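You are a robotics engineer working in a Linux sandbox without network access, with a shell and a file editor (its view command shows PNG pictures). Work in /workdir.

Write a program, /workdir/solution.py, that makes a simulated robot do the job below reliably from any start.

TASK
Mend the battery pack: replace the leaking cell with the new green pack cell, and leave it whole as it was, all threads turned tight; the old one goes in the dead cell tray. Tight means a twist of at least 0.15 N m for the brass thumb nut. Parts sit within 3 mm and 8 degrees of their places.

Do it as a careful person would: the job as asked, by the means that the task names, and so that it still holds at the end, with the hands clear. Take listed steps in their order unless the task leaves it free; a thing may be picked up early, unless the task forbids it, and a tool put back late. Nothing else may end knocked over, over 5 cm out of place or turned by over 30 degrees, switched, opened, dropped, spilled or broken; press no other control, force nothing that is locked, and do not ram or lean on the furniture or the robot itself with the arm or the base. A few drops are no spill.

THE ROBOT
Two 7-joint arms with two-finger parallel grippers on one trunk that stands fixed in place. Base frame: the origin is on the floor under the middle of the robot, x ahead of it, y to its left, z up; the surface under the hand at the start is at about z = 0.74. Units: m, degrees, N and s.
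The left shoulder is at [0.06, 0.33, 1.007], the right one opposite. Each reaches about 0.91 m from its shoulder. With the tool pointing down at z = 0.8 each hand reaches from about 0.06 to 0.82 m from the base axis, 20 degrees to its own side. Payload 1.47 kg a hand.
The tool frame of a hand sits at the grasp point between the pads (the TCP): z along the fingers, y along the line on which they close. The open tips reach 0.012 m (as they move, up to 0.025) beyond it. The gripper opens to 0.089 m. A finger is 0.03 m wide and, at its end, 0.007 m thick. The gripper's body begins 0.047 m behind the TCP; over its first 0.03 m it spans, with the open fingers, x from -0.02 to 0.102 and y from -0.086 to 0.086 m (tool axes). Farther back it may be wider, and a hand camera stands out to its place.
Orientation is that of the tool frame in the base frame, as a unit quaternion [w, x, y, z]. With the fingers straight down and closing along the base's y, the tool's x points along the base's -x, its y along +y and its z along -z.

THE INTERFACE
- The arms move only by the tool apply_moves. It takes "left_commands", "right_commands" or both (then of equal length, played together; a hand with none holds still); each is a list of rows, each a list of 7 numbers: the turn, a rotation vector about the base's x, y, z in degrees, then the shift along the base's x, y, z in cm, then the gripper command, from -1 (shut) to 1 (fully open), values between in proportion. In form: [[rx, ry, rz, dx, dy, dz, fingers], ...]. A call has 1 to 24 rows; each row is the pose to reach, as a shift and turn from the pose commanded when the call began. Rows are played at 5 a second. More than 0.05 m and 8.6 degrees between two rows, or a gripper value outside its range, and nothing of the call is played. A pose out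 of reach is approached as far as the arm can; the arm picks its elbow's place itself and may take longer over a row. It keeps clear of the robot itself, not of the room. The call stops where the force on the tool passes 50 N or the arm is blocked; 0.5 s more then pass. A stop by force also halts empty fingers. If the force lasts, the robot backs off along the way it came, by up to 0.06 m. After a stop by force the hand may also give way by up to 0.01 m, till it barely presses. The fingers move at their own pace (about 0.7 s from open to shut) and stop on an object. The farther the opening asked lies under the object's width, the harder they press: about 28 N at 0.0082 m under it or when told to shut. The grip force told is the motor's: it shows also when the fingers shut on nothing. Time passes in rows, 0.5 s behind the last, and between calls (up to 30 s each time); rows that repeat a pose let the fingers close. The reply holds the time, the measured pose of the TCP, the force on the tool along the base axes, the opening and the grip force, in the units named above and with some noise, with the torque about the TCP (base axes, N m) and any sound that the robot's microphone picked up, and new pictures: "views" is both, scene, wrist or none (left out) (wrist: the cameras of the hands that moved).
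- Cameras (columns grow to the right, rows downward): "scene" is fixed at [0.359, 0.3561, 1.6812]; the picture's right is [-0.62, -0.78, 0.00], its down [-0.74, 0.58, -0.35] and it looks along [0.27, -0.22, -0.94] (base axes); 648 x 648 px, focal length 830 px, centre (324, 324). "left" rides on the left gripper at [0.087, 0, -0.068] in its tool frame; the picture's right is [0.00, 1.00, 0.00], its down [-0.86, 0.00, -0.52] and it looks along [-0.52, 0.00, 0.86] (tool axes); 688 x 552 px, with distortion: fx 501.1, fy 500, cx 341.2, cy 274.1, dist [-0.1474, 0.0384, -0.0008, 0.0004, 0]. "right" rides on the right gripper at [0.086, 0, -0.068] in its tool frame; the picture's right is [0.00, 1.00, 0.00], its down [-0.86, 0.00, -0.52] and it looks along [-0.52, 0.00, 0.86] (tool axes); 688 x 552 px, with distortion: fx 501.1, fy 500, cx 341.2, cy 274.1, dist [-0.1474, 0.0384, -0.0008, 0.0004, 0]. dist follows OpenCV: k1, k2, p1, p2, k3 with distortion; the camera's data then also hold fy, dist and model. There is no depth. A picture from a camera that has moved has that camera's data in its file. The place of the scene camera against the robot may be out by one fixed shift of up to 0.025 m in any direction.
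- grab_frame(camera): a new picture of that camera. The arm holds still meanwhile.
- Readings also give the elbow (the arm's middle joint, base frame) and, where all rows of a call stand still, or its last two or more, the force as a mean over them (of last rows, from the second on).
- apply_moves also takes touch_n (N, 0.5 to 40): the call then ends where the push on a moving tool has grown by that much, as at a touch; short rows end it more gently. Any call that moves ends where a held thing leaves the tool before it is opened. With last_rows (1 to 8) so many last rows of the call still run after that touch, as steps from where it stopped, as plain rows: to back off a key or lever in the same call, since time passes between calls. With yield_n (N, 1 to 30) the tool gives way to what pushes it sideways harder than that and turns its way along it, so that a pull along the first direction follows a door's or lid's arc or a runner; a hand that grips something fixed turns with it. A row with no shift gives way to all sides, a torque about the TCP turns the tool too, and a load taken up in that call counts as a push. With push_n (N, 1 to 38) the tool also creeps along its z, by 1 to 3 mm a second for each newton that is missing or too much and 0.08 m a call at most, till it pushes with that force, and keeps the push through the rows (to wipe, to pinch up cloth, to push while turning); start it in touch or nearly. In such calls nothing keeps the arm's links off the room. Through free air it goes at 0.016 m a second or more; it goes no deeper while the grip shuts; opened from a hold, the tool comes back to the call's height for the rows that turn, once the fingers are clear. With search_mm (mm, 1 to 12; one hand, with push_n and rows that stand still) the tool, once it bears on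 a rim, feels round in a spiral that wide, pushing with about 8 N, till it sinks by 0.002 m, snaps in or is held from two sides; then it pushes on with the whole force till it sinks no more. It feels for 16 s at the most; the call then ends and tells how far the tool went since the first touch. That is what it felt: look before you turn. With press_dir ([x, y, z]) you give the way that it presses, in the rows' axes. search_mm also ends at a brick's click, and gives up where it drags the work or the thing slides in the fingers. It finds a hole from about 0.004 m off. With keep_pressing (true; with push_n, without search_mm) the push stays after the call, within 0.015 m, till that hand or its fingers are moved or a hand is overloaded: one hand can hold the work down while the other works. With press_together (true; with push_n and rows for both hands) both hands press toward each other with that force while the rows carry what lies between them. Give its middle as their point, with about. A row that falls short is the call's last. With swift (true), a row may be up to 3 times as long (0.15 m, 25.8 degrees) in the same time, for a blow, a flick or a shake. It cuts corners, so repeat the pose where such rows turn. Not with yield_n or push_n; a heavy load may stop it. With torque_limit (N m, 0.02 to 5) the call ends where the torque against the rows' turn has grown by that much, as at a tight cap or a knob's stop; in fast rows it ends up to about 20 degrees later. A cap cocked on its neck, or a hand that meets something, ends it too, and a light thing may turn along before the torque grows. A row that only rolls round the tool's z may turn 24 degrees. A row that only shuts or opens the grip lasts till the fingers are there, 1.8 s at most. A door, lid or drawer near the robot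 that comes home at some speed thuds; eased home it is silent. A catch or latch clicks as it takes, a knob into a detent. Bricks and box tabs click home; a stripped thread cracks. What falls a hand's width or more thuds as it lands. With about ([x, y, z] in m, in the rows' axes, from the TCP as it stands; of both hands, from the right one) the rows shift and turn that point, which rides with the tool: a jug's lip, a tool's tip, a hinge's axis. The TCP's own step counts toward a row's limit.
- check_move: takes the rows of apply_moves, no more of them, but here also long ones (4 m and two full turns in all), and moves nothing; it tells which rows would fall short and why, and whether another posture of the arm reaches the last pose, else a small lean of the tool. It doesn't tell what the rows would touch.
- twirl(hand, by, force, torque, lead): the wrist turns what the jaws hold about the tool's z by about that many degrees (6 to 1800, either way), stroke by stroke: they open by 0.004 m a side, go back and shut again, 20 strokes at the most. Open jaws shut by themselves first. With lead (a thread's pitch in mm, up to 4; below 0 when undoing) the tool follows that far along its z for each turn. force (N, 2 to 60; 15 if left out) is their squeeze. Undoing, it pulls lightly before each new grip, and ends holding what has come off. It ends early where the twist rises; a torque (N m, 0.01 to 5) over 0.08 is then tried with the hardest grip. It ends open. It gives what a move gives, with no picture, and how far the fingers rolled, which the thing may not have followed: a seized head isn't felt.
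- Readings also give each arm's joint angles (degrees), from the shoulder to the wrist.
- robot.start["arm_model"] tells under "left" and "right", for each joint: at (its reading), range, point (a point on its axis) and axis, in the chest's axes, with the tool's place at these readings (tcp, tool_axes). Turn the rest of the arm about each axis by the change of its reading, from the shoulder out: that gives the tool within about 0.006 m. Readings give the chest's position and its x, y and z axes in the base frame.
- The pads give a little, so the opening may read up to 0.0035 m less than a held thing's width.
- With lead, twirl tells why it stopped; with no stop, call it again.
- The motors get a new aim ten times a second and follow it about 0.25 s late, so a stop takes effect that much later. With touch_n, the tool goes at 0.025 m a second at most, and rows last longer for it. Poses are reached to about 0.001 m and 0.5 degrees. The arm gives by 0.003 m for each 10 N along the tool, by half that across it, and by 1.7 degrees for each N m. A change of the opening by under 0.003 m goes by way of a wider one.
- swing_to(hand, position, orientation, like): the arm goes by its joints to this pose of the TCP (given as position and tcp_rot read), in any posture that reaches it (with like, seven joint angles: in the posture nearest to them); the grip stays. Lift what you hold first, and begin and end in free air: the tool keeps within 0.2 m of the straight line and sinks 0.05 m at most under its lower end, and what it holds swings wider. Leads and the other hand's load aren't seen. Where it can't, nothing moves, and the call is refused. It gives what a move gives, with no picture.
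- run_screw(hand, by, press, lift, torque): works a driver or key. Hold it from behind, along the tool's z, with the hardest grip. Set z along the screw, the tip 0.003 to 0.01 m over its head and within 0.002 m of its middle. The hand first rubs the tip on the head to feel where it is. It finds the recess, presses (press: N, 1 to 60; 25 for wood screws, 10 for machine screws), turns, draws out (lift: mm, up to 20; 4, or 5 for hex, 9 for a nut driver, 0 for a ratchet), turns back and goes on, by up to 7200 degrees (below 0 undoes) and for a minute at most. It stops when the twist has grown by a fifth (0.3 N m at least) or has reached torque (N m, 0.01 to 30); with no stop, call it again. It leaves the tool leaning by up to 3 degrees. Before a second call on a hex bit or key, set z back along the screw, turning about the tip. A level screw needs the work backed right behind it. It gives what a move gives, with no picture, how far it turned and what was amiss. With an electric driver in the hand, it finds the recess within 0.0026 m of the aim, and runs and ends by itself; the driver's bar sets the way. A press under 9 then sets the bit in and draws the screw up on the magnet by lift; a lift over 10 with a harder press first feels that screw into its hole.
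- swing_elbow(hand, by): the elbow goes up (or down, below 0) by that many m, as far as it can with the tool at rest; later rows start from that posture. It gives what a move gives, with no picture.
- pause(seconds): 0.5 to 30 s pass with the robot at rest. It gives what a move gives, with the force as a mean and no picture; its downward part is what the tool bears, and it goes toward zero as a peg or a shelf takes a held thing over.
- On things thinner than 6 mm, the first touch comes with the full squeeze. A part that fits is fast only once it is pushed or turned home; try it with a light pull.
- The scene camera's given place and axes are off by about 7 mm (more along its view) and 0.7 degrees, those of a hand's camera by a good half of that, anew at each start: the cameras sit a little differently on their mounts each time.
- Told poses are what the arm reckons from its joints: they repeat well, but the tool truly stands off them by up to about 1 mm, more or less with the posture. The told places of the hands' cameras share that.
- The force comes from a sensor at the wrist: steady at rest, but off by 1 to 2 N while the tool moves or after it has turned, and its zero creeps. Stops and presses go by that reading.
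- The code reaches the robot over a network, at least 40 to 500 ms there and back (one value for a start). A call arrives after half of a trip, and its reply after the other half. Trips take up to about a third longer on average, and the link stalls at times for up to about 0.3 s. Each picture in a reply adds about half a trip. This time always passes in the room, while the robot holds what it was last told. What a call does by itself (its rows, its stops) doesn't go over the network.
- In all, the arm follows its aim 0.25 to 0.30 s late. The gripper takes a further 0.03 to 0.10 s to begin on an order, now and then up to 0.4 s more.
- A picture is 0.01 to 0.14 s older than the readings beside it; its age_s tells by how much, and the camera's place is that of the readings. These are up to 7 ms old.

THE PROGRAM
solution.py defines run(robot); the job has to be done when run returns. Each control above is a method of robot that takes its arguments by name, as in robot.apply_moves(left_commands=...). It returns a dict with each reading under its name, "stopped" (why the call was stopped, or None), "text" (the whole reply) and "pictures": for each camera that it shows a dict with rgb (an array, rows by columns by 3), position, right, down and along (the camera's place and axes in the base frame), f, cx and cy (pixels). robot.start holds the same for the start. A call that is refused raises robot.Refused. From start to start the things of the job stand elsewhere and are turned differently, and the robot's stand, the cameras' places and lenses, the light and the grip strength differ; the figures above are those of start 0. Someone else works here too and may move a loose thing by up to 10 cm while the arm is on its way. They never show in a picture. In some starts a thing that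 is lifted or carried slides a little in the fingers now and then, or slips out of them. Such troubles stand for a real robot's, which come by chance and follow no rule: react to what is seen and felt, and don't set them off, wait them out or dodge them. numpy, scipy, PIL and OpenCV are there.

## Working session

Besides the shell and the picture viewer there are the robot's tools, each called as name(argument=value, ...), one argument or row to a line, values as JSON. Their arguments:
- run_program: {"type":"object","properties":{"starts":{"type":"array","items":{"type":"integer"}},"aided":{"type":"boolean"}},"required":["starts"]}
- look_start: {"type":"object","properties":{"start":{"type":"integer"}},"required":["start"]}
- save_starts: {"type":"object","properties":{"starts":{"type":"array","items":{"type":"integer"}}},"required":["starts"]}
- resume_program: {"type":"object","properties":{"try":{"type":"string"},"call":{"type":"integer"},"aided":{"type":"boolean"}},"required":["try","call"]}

Start 0 reads:
time_s: 0.0
left_position: [0.3523, 0.4015, 1.1068]
left_tcp_rot: [0.0, 0.001, 1.0, 0.001]
left_force: [0.0, 0.0, 0.0]
left_torque: [0.0, 0.0, 0.0]
left_grip_width: 0.0888
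left_grip_force: 0.0
left_joint angles: [-42.8, -36.5, 19.3, 124.0, 11.3, 90.8, 153.0]
left_elbow: [-0.027, 0.2261, 1.2721]
right_position: [0.5057, 0.004, 0.9987]
right_tcp_rot: [0.0, 0.0, 1.0, 0.0]
right_force: [0.0, 0.0, 0.0]
right_torque: [0.0, 0.0, 0.0]
right_grip_width: 0.0888
right_grip_force: 0.1
right_joint angles: [20.3, 16.8, 19.5, 91.4, -5.8, 72.8, -139.3]
right_elbow: [0.1778, -0.2681, 1.273]
chest position: [-0.0003, -0.0, 1.0071]
chest axes: [[1.0, 0.0, 0.0], [0.0, 1.0, 0.0], [0.0, 0.0, 1.0]]
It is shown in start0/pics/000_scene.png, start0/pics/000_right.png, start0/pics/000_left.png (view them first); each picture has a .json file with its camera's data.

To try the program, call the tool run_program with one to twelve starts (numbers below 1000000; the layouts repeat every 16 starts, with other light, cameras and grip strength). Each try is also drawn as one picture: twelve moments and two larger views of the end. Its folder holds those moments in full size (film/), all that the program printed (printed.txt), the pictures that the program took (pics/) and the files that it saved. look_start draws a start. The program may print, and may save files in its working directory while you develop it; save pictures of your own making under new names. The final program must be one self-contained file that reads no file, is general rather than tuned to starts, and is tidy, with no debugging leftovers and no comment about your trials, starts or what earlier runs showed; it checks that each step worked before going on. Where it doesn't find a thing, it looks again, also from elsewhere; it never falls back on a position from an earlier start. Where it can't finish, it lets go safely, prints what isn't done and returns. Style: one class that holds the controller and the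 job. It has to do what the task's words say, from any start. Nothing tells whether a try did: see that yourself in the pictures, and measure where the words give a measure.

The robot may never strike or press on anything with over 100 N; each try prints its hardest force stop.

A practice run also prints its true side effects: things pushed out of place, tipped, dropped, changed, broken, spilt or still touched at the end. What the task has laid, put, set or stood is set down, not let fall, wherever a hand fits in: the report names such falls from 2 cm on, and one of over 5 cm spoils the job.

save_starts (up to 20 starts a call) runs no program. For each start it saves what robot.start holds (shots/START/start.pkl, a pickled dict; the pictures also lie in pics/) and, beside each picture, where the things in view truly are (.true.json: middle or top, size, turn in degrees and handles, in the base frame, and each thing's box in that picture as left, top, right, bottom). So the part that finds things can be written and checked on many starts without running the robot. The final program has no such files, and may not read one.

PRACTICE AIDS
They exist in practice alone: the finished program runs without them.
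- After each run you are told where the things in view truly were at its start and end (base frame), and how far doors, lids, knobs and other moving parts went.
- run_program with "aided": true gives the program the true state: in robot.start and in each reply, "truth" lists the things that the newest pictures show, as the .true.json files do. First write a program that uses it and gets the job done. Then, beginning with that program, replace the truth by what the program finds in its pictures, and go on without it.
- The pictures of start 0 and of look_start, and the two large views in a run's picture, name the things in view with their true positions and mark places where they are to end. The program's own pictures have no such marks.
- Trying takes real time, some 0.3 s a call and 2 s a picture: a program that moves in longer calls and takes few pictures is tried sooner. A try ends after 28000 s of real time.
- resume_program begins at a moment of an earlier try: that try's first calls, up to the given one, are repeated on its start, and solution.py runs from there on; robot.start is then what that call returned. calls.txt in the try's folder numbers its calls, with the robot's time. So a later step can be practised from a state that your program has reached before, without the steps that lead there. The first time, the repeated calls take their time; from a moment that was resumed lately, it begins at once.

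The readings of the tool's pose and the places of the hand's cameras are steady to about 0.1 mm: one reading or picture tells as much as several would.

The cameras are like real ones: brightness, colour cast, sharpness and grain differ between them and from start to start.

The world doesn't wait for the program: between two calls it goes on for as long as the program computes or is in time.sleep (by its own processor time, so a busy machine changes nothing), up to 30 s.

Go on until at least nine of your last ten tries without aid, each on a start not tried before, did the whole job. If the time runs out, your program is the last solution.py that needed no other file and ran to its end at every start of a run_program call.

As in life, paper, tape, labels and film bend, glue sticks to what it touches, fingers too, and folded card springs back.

```bash
cd /workdir; ls -laR . | head -50; cat start0/pics/*.json; nproc; free -g; python3 -V
```

```text
.:
total 16
drwxr-xr-x  4 agent agent 4096 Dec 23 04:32 .
drwxr-xr-x 22 root  root  4096 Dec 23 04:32 ..
drwxr-xr-x  2 agent agent 4096 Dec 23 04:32 pics
drwxr-xr-x  3 agent agent 4096 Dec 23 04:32 start0

./pics:
total 8
drwxr-xr-x 2 agent agent 4096 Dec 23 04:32 .
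drwxr-xr-x 4 agent agent 4096 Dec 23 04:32 ..

./start0:
total 12
drwxr-xr-x 3 agent agent 4096 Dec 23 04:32 .
drwxr-xr-x 4 agent agent 4096 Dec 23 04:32 ..
drwxr-xr-x 2 agent agent 4096 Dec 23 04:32 pics

./start0/pics:
total 1496
drwxr-xr-x 2 agent agent   4096 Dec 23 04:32 .
drwxr-xr-x 3 agent agent   4096 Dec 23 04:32 ..
-rw-r--r-- 1 agent agent    275 Jan  1  1970 000_left.json
-rw-r--r-- 1 agent agent 398064 Jan  1  1970 000_left.png
-rw-r--r-- 1 agent agent    275 Jan  1  1970 000_right.json
-rw-r--r-- 1 agent agent 426482 Jan  1  1970 000_right.png
-rw-r--r-- 1 agent agent    198 Jan  1  1970 000_scene.json
-rw-r--r-- 1 agent agent 677507 Jan  1  1970 000_scene.png
{"position": [0.2667, 0.4017, 1.1747], "right": [0.0045, 1.0, 0.0019], "down": [0.8558, -0.0048, 0.5173], "along": [0.5173, -0.0008, -0.8558], "f": 501.1, "cx": 341.2, "cy": 274.1, "fy": 500.0, "dist": [-0.1474, 0.0384, -0.0008, 0.0004, 0], "model": "radial", "age_s": 0.084}{"position": [0.4187, 0.0047, 1.0663], "right": [0.0012, 1.0, -0.0001], "down": [0.8563, -0.001, 0.5165], "along": [0.5165, -0.0007, -0.8563], "f": 501.1, "cx": 341.2, "cy": 274.1, "fy": 500.0, "dist": [-0.1474, 0.0384, -0.0008, 0.0004, 0], "model": "radial", "age_s": 0.081}{"position": [0.359, 0.3561, 1.6812], "right": [-0.6201, -0.7845, 0.0], "down": [-0.7352, 0.5812, -0.3489], "along": [0.2737, -0.2164, -0.9372], "f": 830.5, "cx": 324.0, "cy": 324.0, "age_s": 0.096}2
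               total        used        free      shared  buff/cache   available
Mem:               3           0           3           0           0           3
Swap:              0           0           0
Python 3.13.15
```

View /workdir/start0/pics/000_scene.png

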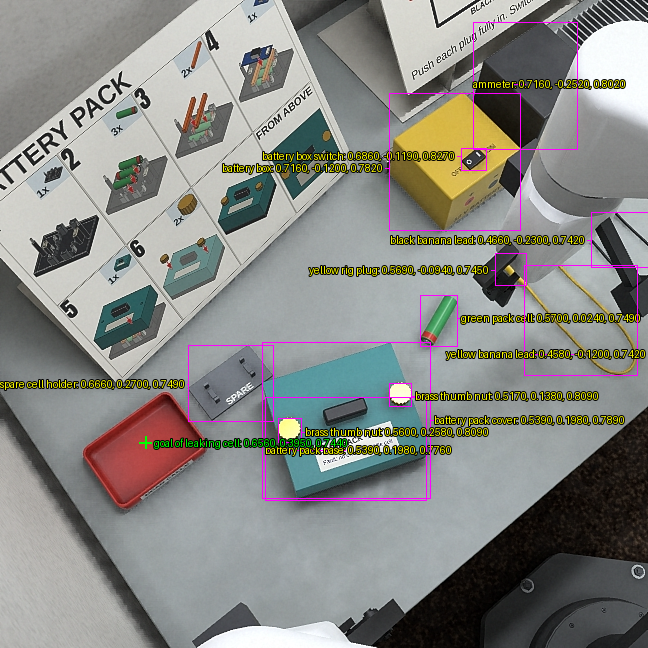

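View /workdir/start0/pics/000_right.png

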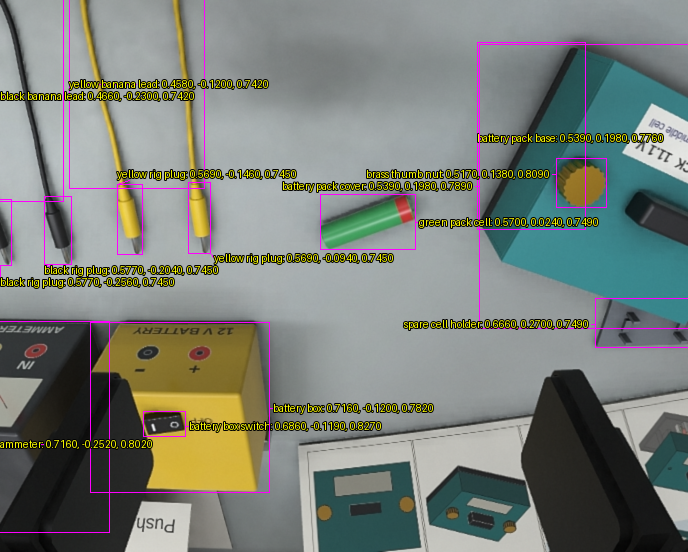

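View /workdir/start0/pics/000_left.png

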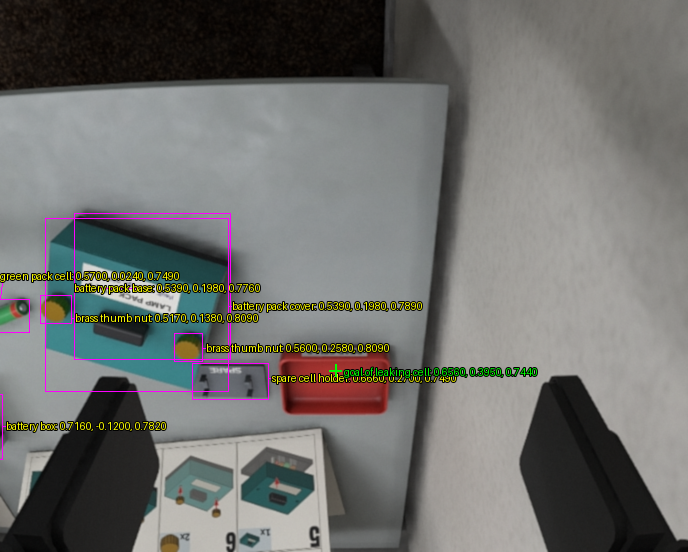

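save_starts(
  starts=[0,1,2,3,4,5,6,7,8,9,10,11,12,13,14,15],
)

```text
shots/0: start.pkl, pics/000_scene.true.json, pics/000_right.true.json, pics/000_left.true.json
shots/1: start.pkl, pics/000_scene.true.json, pics/000_right.true.json, pics/000_left.true.json
shots/2: start.pkl, pics/000_scene.true.json, pics/000_right.true.json, pics/000_left.true.json
shots/3: start.pkl, pics/000_scene.true.json, pics/000_right.true.json, pics/000_left.true.json
shots/4: start.pkl, pics/000_scene.true.json, pics/000_right.true.json, pics/000_left.true.json
shots/5: start.pkl, pics/000_scene.true.json, pics/000_right.true.json, pics/000_left.true.json
shots/6: start.pkl, pics/000_scene.true.json, pics/000_right.true.json, pics/000_left.true.json
shots/7: start.pkl, pics/000_scene.true.json, pics/000_right.true.json, pics/000_left.true.json
shots/8: start.pkl, pics/000_scene.true.json, pics/000_right.true.json, pics/000_left.true.json
shots/9: start.pkl, pics/000_scene.true.json, pics/000_right.true.json, pics/000_left.true.json
shots/10: start.pkl, pics/000_scene.true.json, pics/000_right.true.json, pics/000_left.true.json
shots/11: start.pkl, pics/000_scene.true.json, pics/000_right.true.json, pics/000_left.true.json
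shots/12: start.pkl, pics/000_scene.true.json, pics/000_right.true.json, pics/000_left.true.json
shots/13: start.pkl, pics/000_scene.true.json, pics/000_right.true.json, pics/000_left.true.json
shots/14: start.pkl, pics/000_scene.true.json, pics/000_right.true.json, pics/000_left.true.json
shots/15: start.pkl, pics/000_scene.true.json, pics/000_right.true.json, pics/000_left.true.json
```

```bash
cd /workdir; ls shots/0 shots/0/pics; cat shots/0/pics/000_scene.true.json; python3 -c "
import pickle
s=pickle.load(open('shots/0/start.pkl','rb'))
for k,v in s.items():
    if k=='pictures':
        for c,p in v.items(): print(c,{a:(b if a!='rgb' else b.shape) for a,b in p.items()})
    else: print(k,repr(v))
"; pip list 2>/dev/null
```

```text
shots/0:
pics
start.pkl

shots/0/pics:
000_left.json
000_left.png
000_left.true.json
000_right.json
000_right.png
000_right.true.json
000_scene.json
000_scene.png
000_scene.true.json
{"time_s": 0.0, "things": [{"name": "battery pack base", "centre": [0.539, 0.198, 0.776], "size": [0.154, 0.128, 0.072], "yaw": -110.0, "tilt": 0, "foot_top_z": [0.74, 0.812], "box": [265, 397, 426, 500]}, {"name": "battery pack cover", "centre": [0.539, 0.198, 0.789], "size": [0.154, 0.128, 0.066], "yaw": -110.0, "tilt": 0, "foot_top_z": [0.756, 0.822], "box": [262, 342, 430, 498]}, {"name": "green pack cell", "centre": [0.57, 0.024, 0.749], "size": [0.065, 0.018, 0.018], "yaw": -68.0, "tilt": 0, "foot_top_z": [0.74, 0.758], "box": [420, 295, 457, 346]}, {"name": "brass thumb nut", "centre": [0.56, 0.258, 0.809], "size": [0.024, 0.024, 0.015], "yaw": -110.0, "tilt": 0, "foot_top_z": [0.802, 0.817], "box": [278, 418, 301, 442]}, {"name": "brass thumb nut", "centre": [0.517, 0.138, 0.809], "size": [0.024, 0.024, 0.015], "yaw": -110.0, "tilt": 0, "foot_top_z":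 [0.802, 0.817], "box": [389, 383, 411, 406]}, {"name": "dead cell tray", "top": [0.656, 0.395, 0.744], "size": [0.112, 0.078], "yaw": 90.0}, {"name": "battery box switch", "centre": [0.686, -0.119, 0.827], "handles": [[0.686, -0.128, 0.833]], "moves": "turns", "axis": [1.0, 0.0, 0.0], "pivot": [0.686, -0.12, 0.825], "now": -12.0, "shut_open": [-12.0, 12.0], "box": [461, 148, 486, 170]}, {"name": "yellow rig plug", "centre": [0.569, -0.094, 0.745], "size": [0.011, 0.011, 0.054], "yaw": 90.0, "tilt": 90, "foot_top_z": [0.74, 0.751], "box": [495, 253, 526, 285]}, {"name": "yellow banana lead", "centre": [0.458, -0.12, 0.742], "corners": [[0.391, -0.1, 0.742], [0.39, -0.135, 0.742], [0.544, -0.146, 0.745], [0.544, -0.094, 0.745]], "top_z": 0.745, "box": [524, 265, 637, 375]}, {"name": "yellow rig plug", "centre": [0.569, -0.146, 0.745], "size": [0.011, 0.011, 0.054], "yaw": 90.0, "tilt": 90, "foot_top_z": [0.74, 0.751]}, {"name": "battery box", "centre": [0.716, -0.12, 0.782], "size": [0.115, 0.11, 0.085], "yaw": -90.0, "tilt": 0, "foot_top_z": [0.74, 0.825], "box": [389, 93, 520, 230]}, {"name": "black rig plug", "centre": [0.577, -0.204, 0.745], "size": [0.011, 0.011, 0.054], "yaw": 90.0, "tilt": 90, "foot_top_z": [0.74, 0.751]}, {"name": "black banana lead", "centre": [0.466, -0.23, 0.742], "corners": [[0.404, -0.21, 0.742], [0.403, -0.252, 0.742], [0.552, -0.256, 0.745], [0.552, -0.204, 0.745]], "top_z": 0.745, "box": [591, 212, 648, 267]}, {"name": "black rig plug", "centre": [0.577, -0.256, 0.745], "size": [0.011, 0.011, 0.054], "yaw": 90.0, "tilt": 90, "foot_top_z": [0.74, 0.751]}, {"name": "ammeter", "centre": [0.716, -0.252, 0.802], "size": [0.1, 0.11, 0.125], "yaw": -90.0, "tilt": 0, "foot_top_z": [0.74, 0.865], "box": [473, 22, 577, 149]}, {"name": "spare cell holder",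 "centre": [0.666, 0.27, 0.749], "size": [0.09, 0.05, 0.019], "yaw": -90.0, "tilt": 0, "foot_top_z": [0.74, 0.759], "box": [188, 345, 273, 421]}]}stopped None
text 'time_s: 0.0\nleft_position: [0.3523, 0.4015, 1.1068]\nleft_tcp_rot: [0.0, 0.001, 1.0, 0.001]\nleft_force: [0.0, 0.0, 0.0]\nleft_torque: [0.0, 0.0, 0.0]\nleft_grip_width: 0.0888\nleft_grip_force: 0.0\nleft_joint angles: [-42.8, -36.5, 19.3, 124.0, 11.3, 90.8, 153.0]\nleft_elbow: [-0.027, 0.2261, 1.2721]\nright_position: [0.5057, 0.004, 0.9987]\nright_tcp_rot: [0.0, 0.0, 1.0, 0.0]\nright_force: [0.0, 0.0, 0.0]\nright_torque: [0.0, 0.0, 0.0]\nright_grip_width: 0.0888\nright_grip_force: 0.1\nright_joint angles: [20.3, 16.8, 19.5, 91.4, -5.8, 72.8, -139.3]\nright_elbow: [0.1778, -0.2681, 1.273]\nchest position: [-0.0003, -0.0, 1.0071]\nchest axes: [[1.0, 0.0, 0.0], [0.0, 1.0, 0.0], [0.0, 0.0, 1.0]]'
time_s 0.0
left_position [0.3523, 0.4015, 1.1068]
left_tcp_rot [0.0, 0.001, 1.0, 0.001]
left_force [0.0, 0.0, 0.0]
left_torque [0.0, 0.0, 0.0]
left_grip_width 0.0888
left_grip_force 0.0
left_joint angles [-42.8, -36.5, 19.3, 124.0, 11.3, 90.8, 153.0]
left_elbow [-0.027, 0.2261, 1.2721]
right_position [0.5057, 0.004, 0.9987]
right_tcp_rot [0.0, 0.0, 1.0, 0.0]
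right_force [0.0, 0.0, 0.0]
right_torque [0.0, 0.0, 0.0]
right_grip_width 0.0888
right_grip_force 0.1
right_joint angles [20.3, 16.8, 19.5, 91.4, -5.8, 72.8, -139.3]
right_elbow [0.1778, -0.2681, 1.273]
chest position [-0.0003, -0.0, 1.0071]
chest axes [[1.0, 0.0, 0.0], [0.0, 1.0, 0.0], [0.0, 0.0, 1.0]]
scene {'position': array([0.359 , 0.3561, 1.6812]), 'right': array([-0.6201, -0.7845,  0.    ]), 'down': array([-0.7352,  0.5812, -0.3489]), 'along': array([ 0.2737, -0.2164, -0.9372]), 'f': 830.5, 'cx': 324.0, 'cy': 324.0, 'age_s': 0.096, 'rgb': (648, 648, 3)}
right {'position': array([0.4187, 0.0047, 1.0663]), 'right': array([ 1.2e-03,  1.0e+00, -1.0e-04]), 'down': array([ 0.8563, -0.001 ,  0.5165]), 'along': array([ 5.165e-01, -7.000e-04, -8.563e-01]), 'f': 501.1, 'cx': 341.2, 'cy': 274.1, 'fy': 500.0, 'dist': array([-0.1474,  0.0384, -0.0008,  0.0004,  0.    ]), 'model': 'radial', 'age_s': 0.081, 'rgb': (552, 688, 3)}
left {'position': array([0.2667, 0.4017, 1.1747]), 'right': array([0.0045, 1.    , 0.0019]), 'down': array([ 0.8558, -0.0048,  0.5173]), 'along': array([ 5.173e-01, -8.000e-04, -8.558e-01]), 'f': 501.1, 'cx': 341.2, 'cy': 274.1, 'fy': 500.0, 'dist': array([-0.1474,  0.0384, -0.0008,  0.0004,  0.    ]), 'model': 'radial', 'age_s': 0.084, 'rgb': (552, 688, 3)}
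arm_model {'left': {'at': [-42.77, -36.52, 19.31, 124.02, 11.26, 90.81, 153.0], 'range': [[-175.0, 175.0], [-116.0, 118.0], [-175.0, 175.0], [-3.0, 181.0], [-175.0, 175.0], [-95.0, 178.0], [-175.0, 175.0]], 'point': [[0.06, 0.33, 0.0], [0.06, 0.33, 0.0], [-0.068, 0.2116, 0.2355], [-0.027, 0.2259, 0.265], [0.2843, 0.3665, 0.3464], [0.2843, 0.3665, 0.3464], [0.3522, 0.401, 0.2495]], 'axis': [[0.0, 0.0, -1.0], [-0.679, 0.7341, 0.0], [0.4369, 0.4041, -0.8036], [-0.4458, 0.8733, 0.1968], [-0.892, -0.4518, -0.016], [-0.4518, 0.8921, 0.0016], [-0.0008, -0.0023, 1.0]], 'slides': [False, False, False, False, False, False, False], 'tcp': [0.3523, 0.4014, 0.0997], 'tool_axes': [[-1.0, 0.0024, -0.0008], [0.0024, 1.0, 0.0023], [0.0008, 0.0023, -1.0]]}, 'right': {'at': [20.26, 16.79, 19.49, 91.44, -5.77, 72.76, -139.35], 'range': [[-175.0, 175.0], [-116.0, 118.0], [-175.0, 175.0], [-3.0, 181.0], [-175.0, 175.0], [-95.0, 178.0], [-175.0, 175.0]], 'point': [[0.06, -0.33, 0.0], [0.06, -0.33, 0.0], [0.1394, -0.3007, 0.2805], [0.1778, -0.2678, 0.2662], [0.4482, -0.0456, 0.2384], [0.4482, -0.0456, 0.2384], [0.5058, 0.004, 0.1414]], 'axis': [[0.0, 0.0, 1.0], [-0.3464, 0.9381, 0.0], [0.271, 0.1001, 0.9574], [-0.6261, 0.7738, 0.0964], [0.7241, 0.6228, -0.2963], [-0.652, 0.7582, 0.0004], [-0.0001, 0.0004, -1.0]], 'slides': [False, False, False, False, False, False, False], 'tcp': [0.5058, 0.0041, -0.0084], 'tool_axes': [[-1.0, -0.0007, 0.0001], [-0.0007, 1.0, 0.0004], [-0.0001, 0.0004, -1.0]]}}
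```

```bash
cd /workdir; mkdir -p tmp; python3 -c "
from PIL import Image, ImageDraw
for k in range(4):
    W=Image.new('RGB',(1296,1296))
    for i in range(4):
        s=k*4+i
        im=Image.open(f'shots/{s}/pics/000_scene.png').convert('RGB')
        ImageDraw.Draw(im).text((5,5),str(s),fill=(255,0,0))
        W.paste(im,((i%2)*648,(i//2)*648))
    W.save(f'tmp/scenes{k}.png')
"
```

```text
(no output)
```

View /workdir/tmp/scenes0.png

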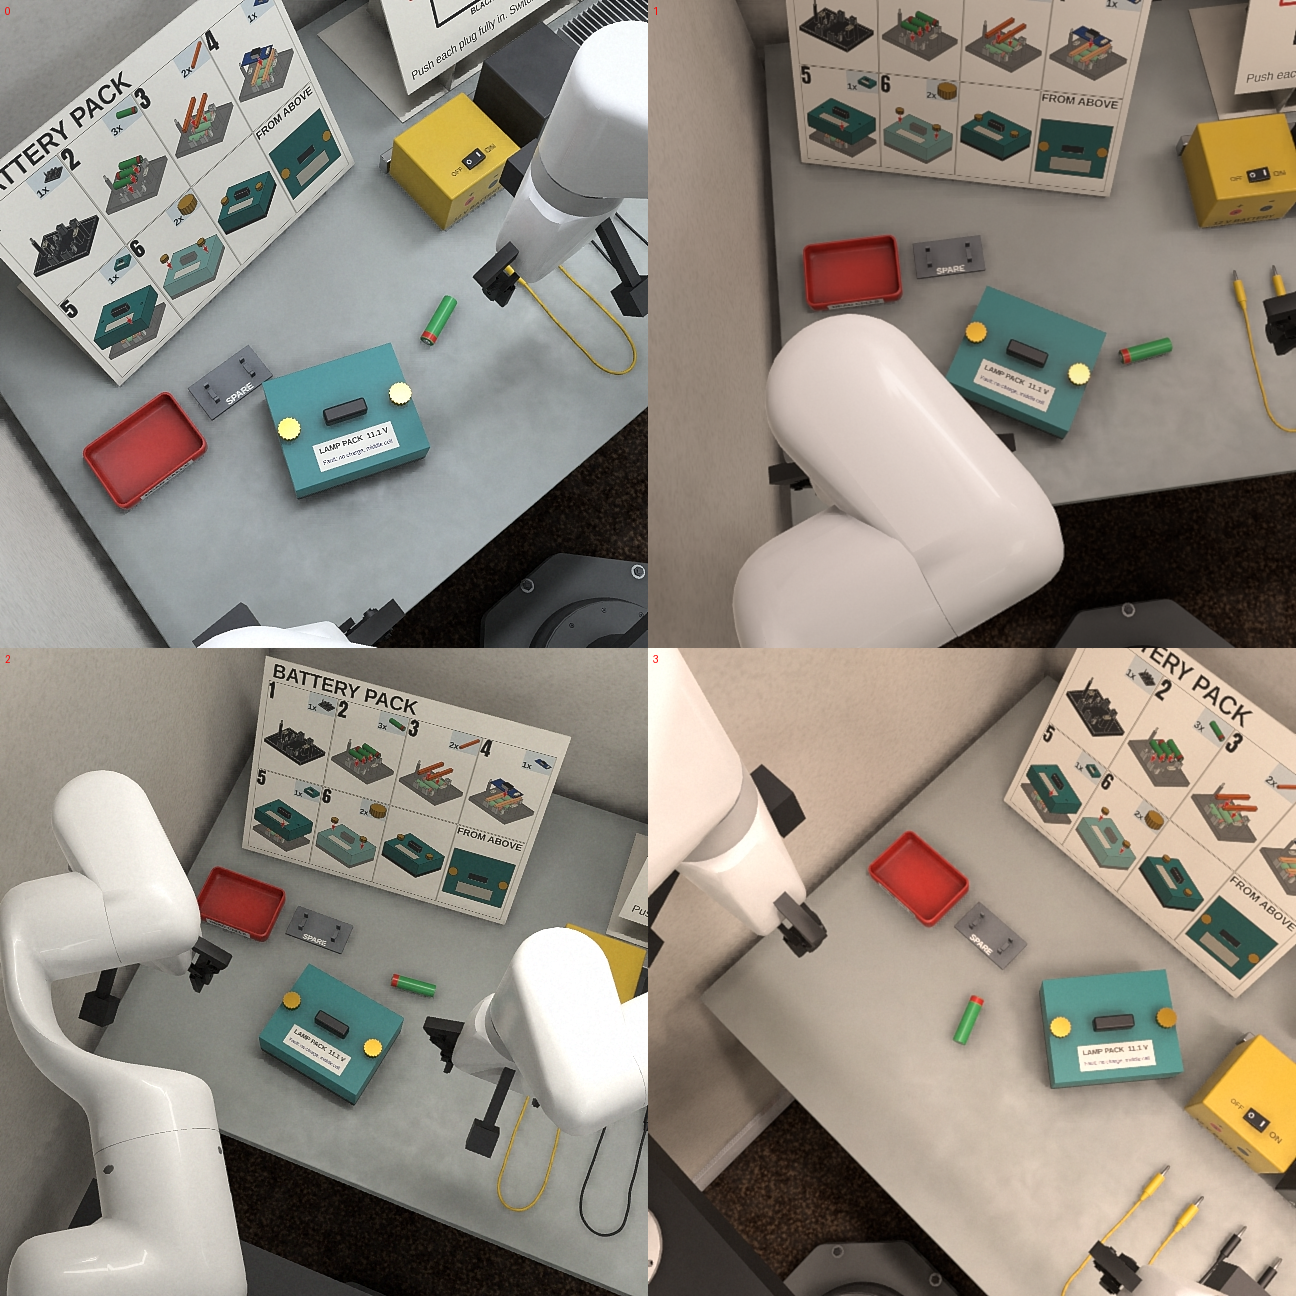

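View /workdir/tmp/scenes1.png

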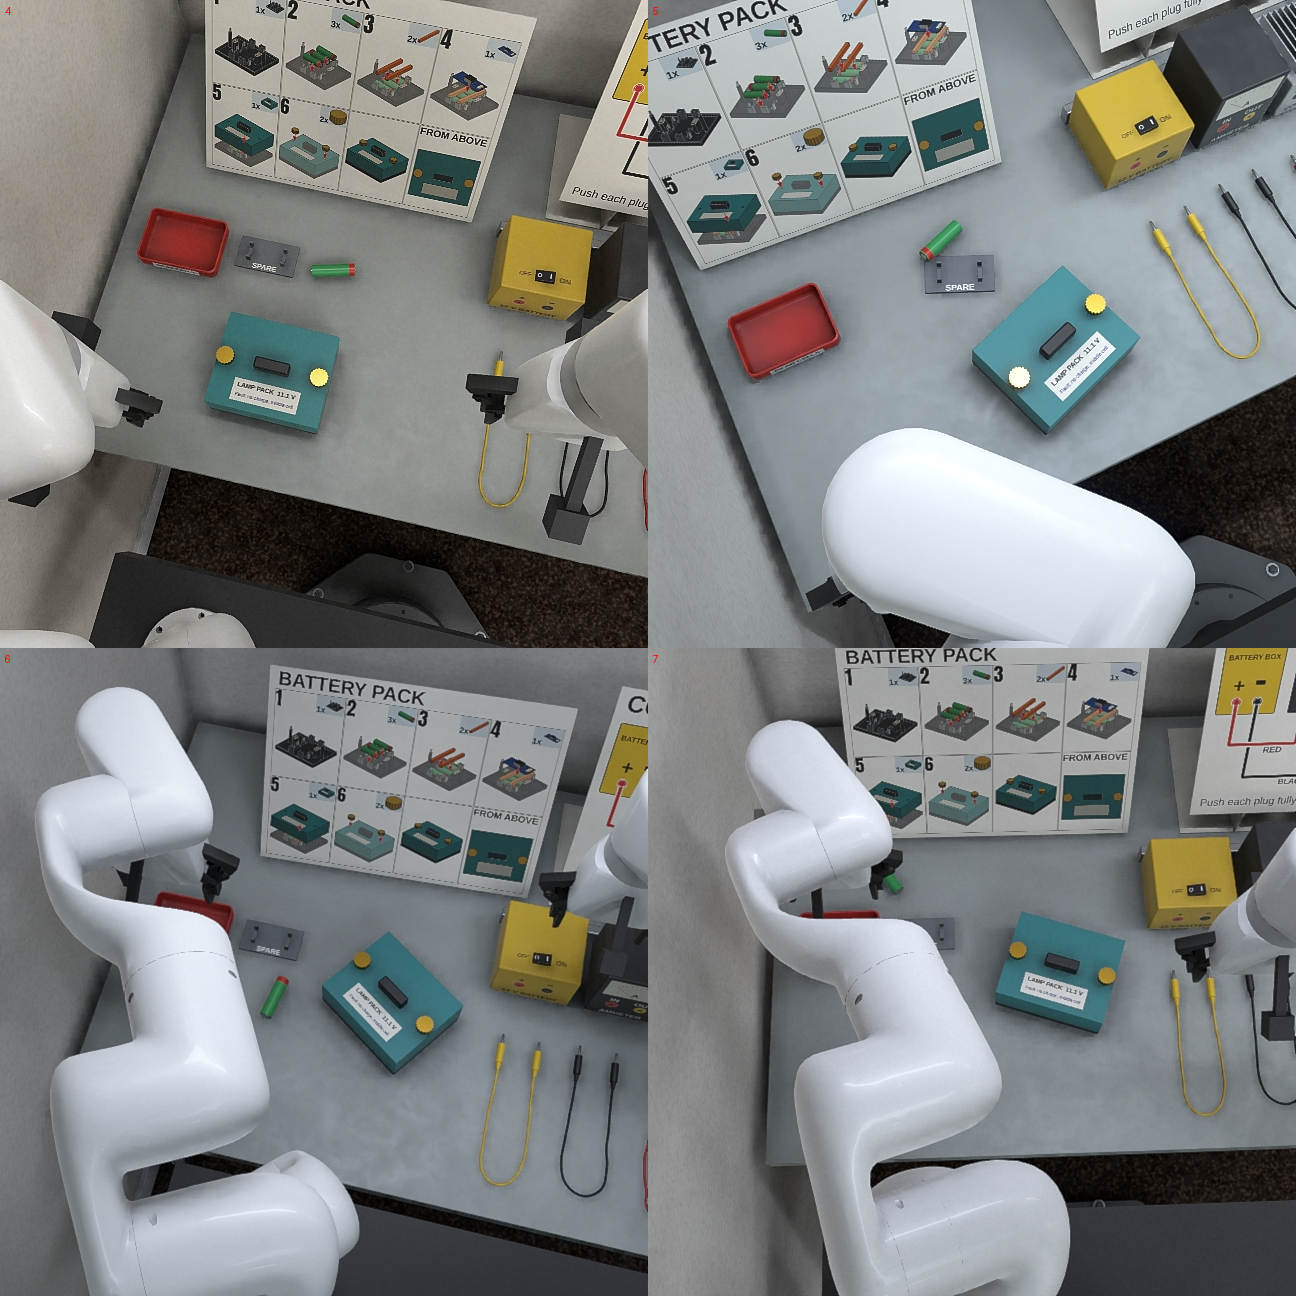

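```bash
cd /workdir; python3 -c "
import json,pickle
for s in range(16):
    st=pickle.load(open(f'shots/{s}/start.pkl','rb'))
    T={}
    for c in ['scene','left','right']:
        for t in json.load(open(f'shots/{s}/pics/000_{c}.true.json'))['things']:
            p=t.get('centre',t.get('top'))
            T[(t['name'],tuple(p))]=t
    print(s,'L',st['left_position'],'R',st['right_position'],'cam',st['pictures']['scene']['position'])
    print('   ','; '.join(f\"{n.split()[-1]} {p} {t.get('yaw')}\" for (n,p),t in T.items() if n in ('battery pack base','green pack cell','dead cell tray','spare cell holder','battery box')))
    print('   other:',set(n for n,p in T)-{'battery pack base','green pack cell','dead cell tray','spare cell holder','battery box','battery pack cover','brass thumb nut','battery box switch','yellow rig plug','black rig plug','yellow banana lead','black banana lead','ammeter'})
"
```

```text
0 L [0.3523, 0.4015, 1.1068] R [0.5057, 0.004, 0.9987] cam [0.359  0.3561 1.6812]
    base (0.539, 0.198, 0.776) -110.0; cell (0.57, 0.024, 0.749) -68.0; tray (0.656, 0.395, 0.744) 90.0; box (0.716, -0.12, 0.782) -90.0; holder (0.666, 0.27, 0.749) -90.0
   other: set()
1 L [0.4032, 0.3373, 1.0571] R [0.4625, -0.0139, 1.1025] cam [0.3092 0.3008 1.6648]
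    base (0.553, 0.197, 0.776) -121.0; cell (0.554, 0.044, 0.749) -82.0; tray (0.706, 0.395, 0.744) 90.0; tray (0.706, 0.395, 0.752) -90.0; holder (0.716, 0.27, 0.749) -90.0
   other: set()
2 L [0.3596, 0.395, 1.1071] R [0.3899, 0.0322, 1.055] cam [0.0627 0.1005 1.9542]
    base (0.459, 0.239, 0.776) -100.0; cell (0.581, 0.16, 0.749) -85.0; tray (0.606, 0.445, 0.744) 90.0; box (0.666, -0.07, 0.782) -90.0; tray (0.606, 0.445, 0.752) -90.0
   other: set()
3 L [0.4652, 0.3396, 1.1065] R [0.4481, -0.1165, 1.0146] cam [0.4299 0.0626 1.6582]
    base (0.666, 0.07, 0.776) -42.0; cell (0.56, 0.21, 0.749) -159.0; tray (0.656, 0.395, 0.744) 90.0; box (0.716, -0.12, 0.782) -90.0
   other: {'red rig plug'}
4 L [0.3238, 0.4558, 0.9975] R [0.3908, 0.0261, 1.0667] cam [0.2423 0.2071 1.6756]
    base (0.437, 0.313, 0.776) -91.0; cell (0.613, 0.268, 0.749) 105.0; tray (0.606, 0.495, 0.744) 90.0; tray (0.606, 0.495, 0.752) -90.0; holder (0.616, 0.37, 0.749) -90.0; box (0.666, -0.02, 0.782) -90.0
   other: set()
5 L [0.3705, 0.3742, 1.1074] R [0.3908, -0.0259, 1.0795] cam [0.3475 0.3698 1.6988]
    base (0.536, 0.157, 0.776) -71.0; cell (0.734, 0.218, 0.752) -68.0; tray (0.706, 0.445, 0.744) 90.0
   other: set()
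6 L [0.4116, 0.4913, 1.0848] R [0.5081, 0.0011, 1.0166] cam [-0.0207  0.2228  1.9619]
    base (0.446, 0.224, 0.776) -126.0; cell (0.425, 0.392, 0.749) 170.0; tray (0.506, 0.545, 0.744) 90.0; box (0.566, 0.03, 0.782) -90.0
   other: {'red rig plug'}
7 L [0.5148, 0.4126, 1.0335] R [0.3902, -0.0385, 1.067] cam [0.0937 0.2593 1.9729]
    base (0.488, 0.126, 0.776) -109.0; cell (0.662, 0.376, 0.749) -146.0; tray (0.556, 0.445, 0.744) 90.0; tray (0.556, 0.445, 0.752) -90.0; holder (0.566, 0.32, 0.749) -90.0; box (0.616, -0.07, 0.782) -90.0
   other: set()
8 L [0.4541, 0.4575, 1.0932] R [0.461, -0.0377, 0.9984] cam [0.3806 0.2278 1.6774]
    base (0.632, 0.18, 0.776) -61.0; cell (0.363, 0.14, 0.749) -64.0; tray (0.606, 0.495, 0.744) 90.0; box (0.666, -0.02, 0.782) -90.0
   other: {'red rig plug'}
9 L [0.3703, 0.3842, 1.1072] R [0.5069, 0.0126, 1.0407] cam [0.3807 0.168  1.6639]
    base (0.553, 0.193, 0.776) -94.0; cell (0.7, 0.086, 0.749) -1.0; tray (0.656, 0.395, 0.744) 90.0; box (0.716, -0.12, 0.782) -90.0; holder (0.666, 0.27, 0.749) -90.0
   other: set()
10 L [0.3876, 0.351, 1.0505] R [0.3876, -0.0555, 1.0757] cam [0.3601 0.3784 1.7026]
    base (0.63, 0.212, 0.776) -107.0; cell (0.718, 0.523, 0.749) -163.0; tray (0.822, 0.213, 0.744) 173.0
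   other: set()
11 L [0.4113, 0.44, 1.0987] R [0.4604, -0.0529, 1.0081] cam [ 0.3703 -0.0332  1.6598]
    base (0.555, 0.164, 0.776) -22.0; cell (0.731, 0.157, 0.749) -133.0; tray (0.656, 0.445, 0.744) 90.0; box (0.716, -0.07, 0.782) -90.0
   other: {'red rig plug'}
12 L [0.4658, 0.3949, 1.0009] R [0.4534, -0.0942, 1.038] cam [0.2339 0.0493 1.6499]
    base (0.556, 0.08, 0.776) -103.0; cell (0.499, 0.313, 0.749) 48.0; tray (0.656, 0.445, 0.744) 90.0; tray (0.656, 0.445, 0.752) -90.0; holder (0.666, 0.32, 0.749) -90.0
   other: {'red rig plug'}
13 L [0.4183, 0.3406, 1.018] R [0.3779, -0.1033, 1.0843] cam [0.1001 0.0619 1.9732]
    base (0.498, 0.053, 0.776) -112.0; cell (0.656, 0.1, 0.749) -98.0; tray (0.656, 0.395, 0.744) 90.0; tray (0.656, 0.395, 0.752) -90.0; holder (0.666, 0.27, 0.749) -90.0
   other: {'red rig plug'}
14 L [0.3704, 0.4735, 1.0917] R [0.4555, 0.0831, 1.0026] cam [0.3383 0.2341 1.7409]
    base (0.423, 0.2, 0.776) -132.0; cell (0.689, 0.297, 0.749) -114.0; tray (0.606, 0.445, 0.744) 90.0; box (0.666, -0.07, 0.782) -90.0; holder (0.616, 0.32, 0.749) -90.0
   other: set()
15 L [0.4142, 0.3392, 1.1069] R [0.3907, -0.0283, 1.072] cam [0.3137 0.1078 1.6585]
    base (0.515, 0.077, 0.776) -130.0; cell (0.631, 0.222, 0.749) 1.0; tray (0.556, 0.395, 0.744) 90.0; box (0.616, -0.12, 0.782) -90.0; tray (0.556, 0.395, 0.752) -90.0; holder (0.566, 0.27, 0.749) -90.0
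   other: set()
```

View /workdir/tmp/scenes2.png

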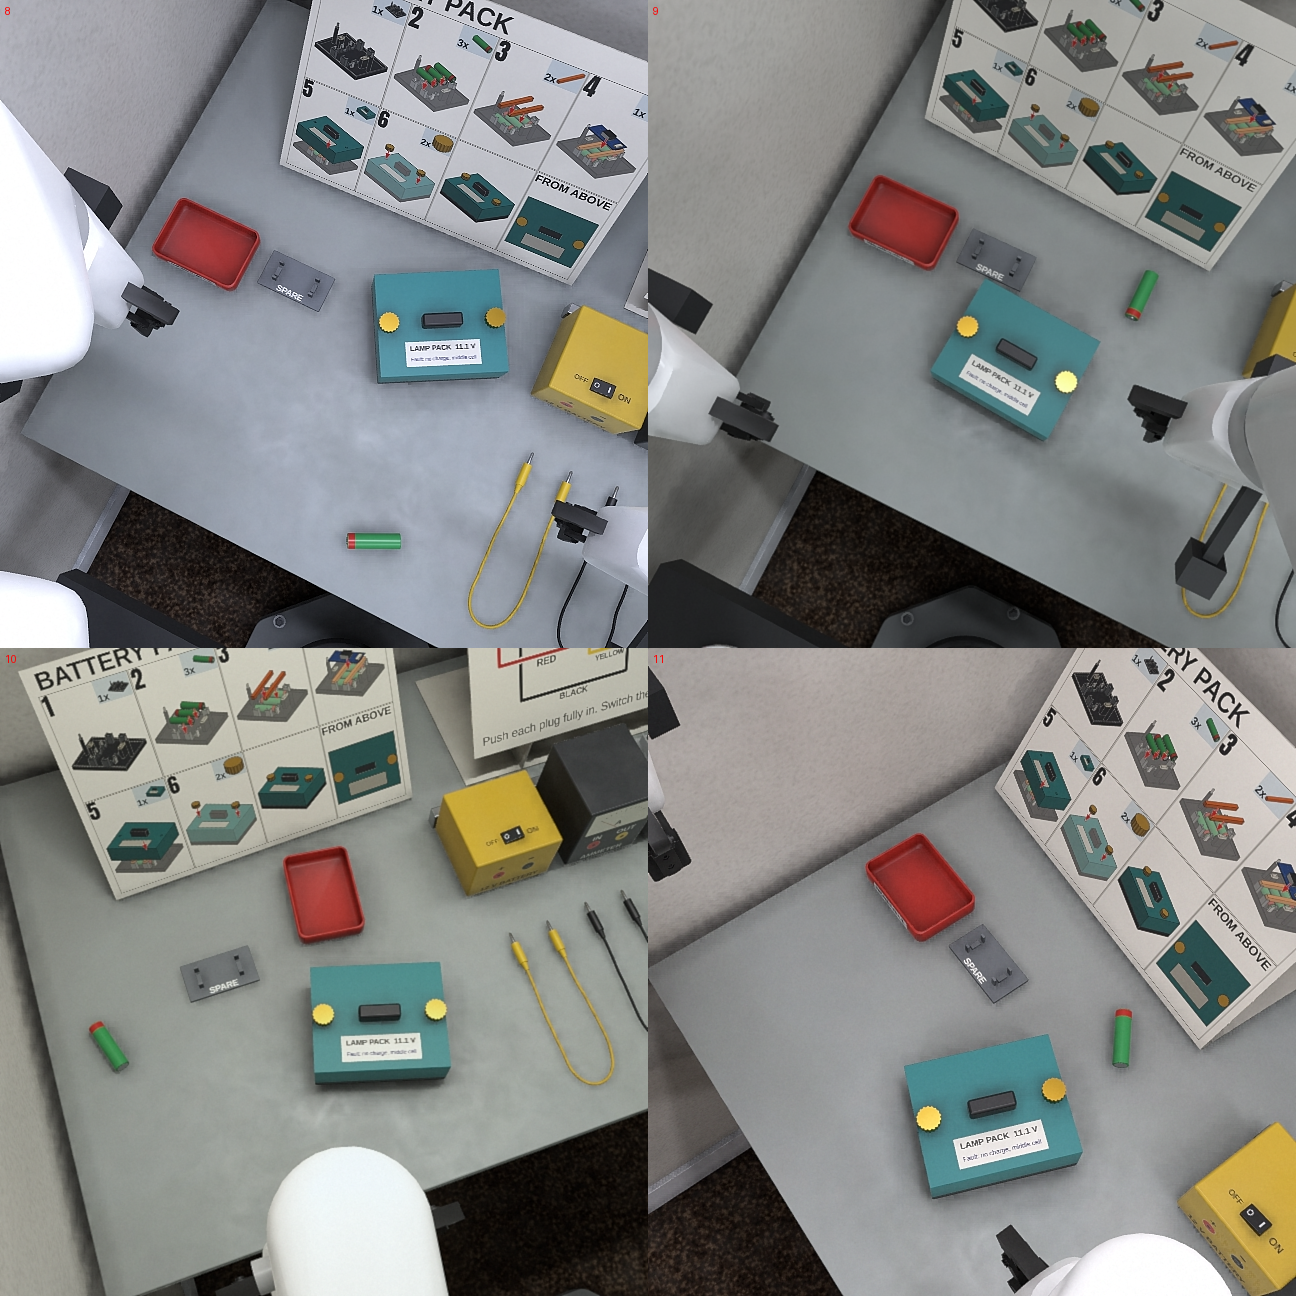

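View /workdir/tmp/scenes3.png

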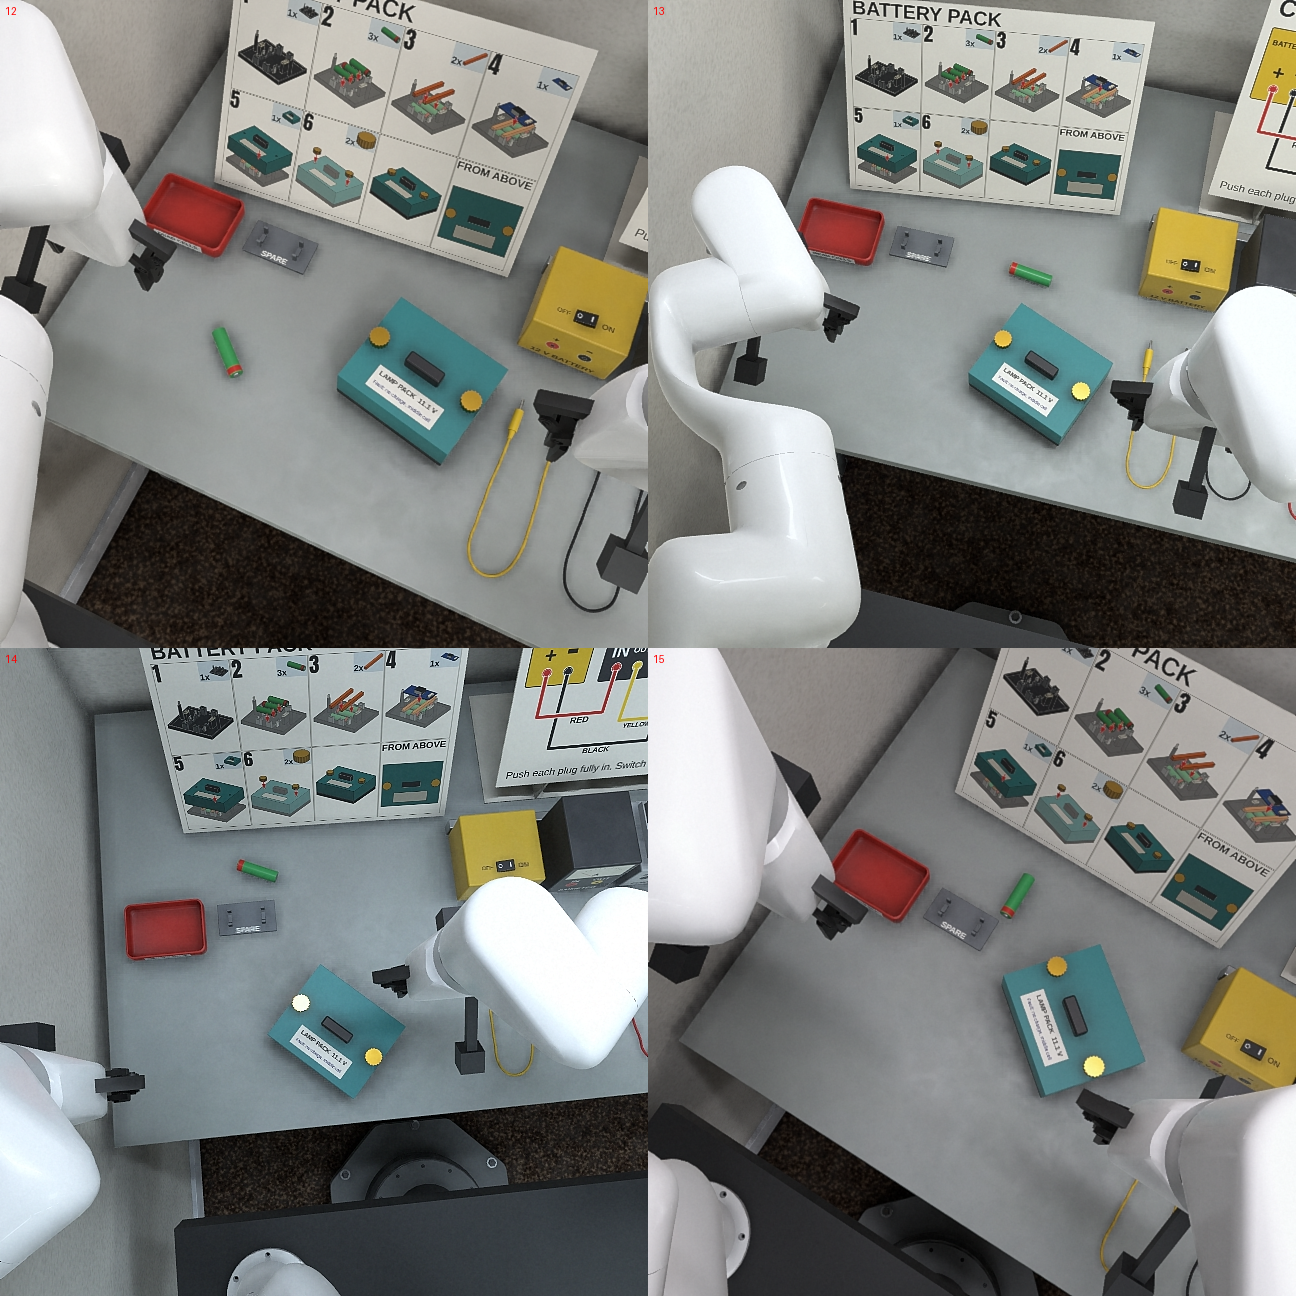

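```bash
cd /workdir; mkdir -p dev; cat > dev/base.py <<'EOF'
import numpy as np, cv2, pickle, os, json
from scipy.spatial.transform import Rotation as Rot

def quat_to_rot(q):
    return Rot.from_quat([q[1], q[2], q[3], q[0]])
def rot_to_quat(r):
    x,y,z,w = r.as_quat(); return [float(w),float(x),float(y),float(z)]
DOWN = Rot.from_quat([0, 1, 0, 0])
def down(yaw, pitch=0):
    return Rot.from_euler('z', yaw, degrees=True) * Rot.from_euler('y', pitch, degrees=True) * DOWN

class Dev:
    def __init__(s, robot):
        s.r = robot; s.last = robot.start
        s.grip = {h: s.last[h+'_grip_width'] for h in ('left','right')}
        s.n = 0
        s.truth = robot.start.get('truth')
    def pos(s, h='left'): return np.array(s.last[h+'_position'])
    def rot(s, h='left'): return quat_to_rot(s.last[h+'_tcp_rot'])
    def note(s, rep, tag=''):
        if 'left_position' in rep or 'right_position' in rep:
            s.last = {**s.last, **rep}
        if rep.get('truth'): s.truth = rep['truth']
        return rep
    def show(s, tag, h='left'):
        l = s.last
        print(tag, 't', l['time_s'], 'p', l[h+'_position'], 'F', l[h+'_force'], 'T', l[h+'_torque'], 'w', l[h+'_grip_width'], 'gf', l[h+'_grip_force'], 'stop', l['stopped'])
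    def go(s, p=None, R=None, w=None, h='left', step=0.04, rstep=8, hold=0, views='none', **kw):
        p0, R0 = s.pos(h), s.rot(h)
        p = p0 if p is None else np.array(p, float)
        R = R0 if R is None else R
        if w is not None: s.grip[h] = w
        g = float(np.clip(s.grip[h]/0.0888*2-1, -1, 1))
        rv = (R*R0.inv()).as_rotvec(degrees=True); d = p-p0
        n = max(1, int(np.ceil(max(np.linalg.norm(d)/step, np.linalg.norm(rv)/rstep))))
        if n+hold > 24:
            f = 20/n
            s.go(p0+d*f, Rot.from_rotvec(rv*f, degrees=True)*R0, None, h, step, rstep, **kw)
            return s.go(p, R, None, h, step, rstep, hold, views, **kw)
        rows = [[*(rv*k/n), *(d*100*k/n), g] for k in range(1, n+1)]
        rows += [rows[-1]]*hold
        rows = [[float(v) for v in r] for r in rows]
        return s.note(s.r.apply_moves(**{h+'_commands': rows}, views=views, **kw))
    def snap(s, name, cam='left'):
        rep = s.note(s.r.grab_frame(camera=cam))
        pic = rep['pictures'][cam]
        pickle.dump({'pic': pic, 'truth': rep.get('truth'), 'pos': s.pos(), 'quat': s.last['left_tcp_rot']}, open(name+'.pkl', 'wb'))
        cv2.imwrite(name+'.png', pic['rgb'][:, :, ::-1])
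        return pic
    def thing(s, name):
        T = s.truth['things'] if isinstance(s.truth, dict) else s.truth
        return [t for t in T if t['name'] == name]
EOF
cat dev/base.py > solution.py; cat >> solution.py <<'EOF'

def run(robot):
    d = Dev(robot)
    print(os.getcwd(), dir(robot))
    print(robot.start['truth'])
    rep = d.go([0.55, 0.35, 1.05], down(0, -25)); print(rep['text']); print(rep.keys())
    d.snap('a0')
    for i,(y,z) in enumerate([(0.38,0.98),(0.25,0.98),(0.12,0.98)]):
        d.go([0.72, y, z], down(0, -25)); d.show('s')
        d.snap(f'a{i+1}')
    d.go([0.56,0.2,0.93], down(-20)); d.show('p')
    d.snap('a5')
    rep = robot.grab_frame(camera='scene'); print(rep['text'], rep.keys())
EOF
```

```text
(no output)
```

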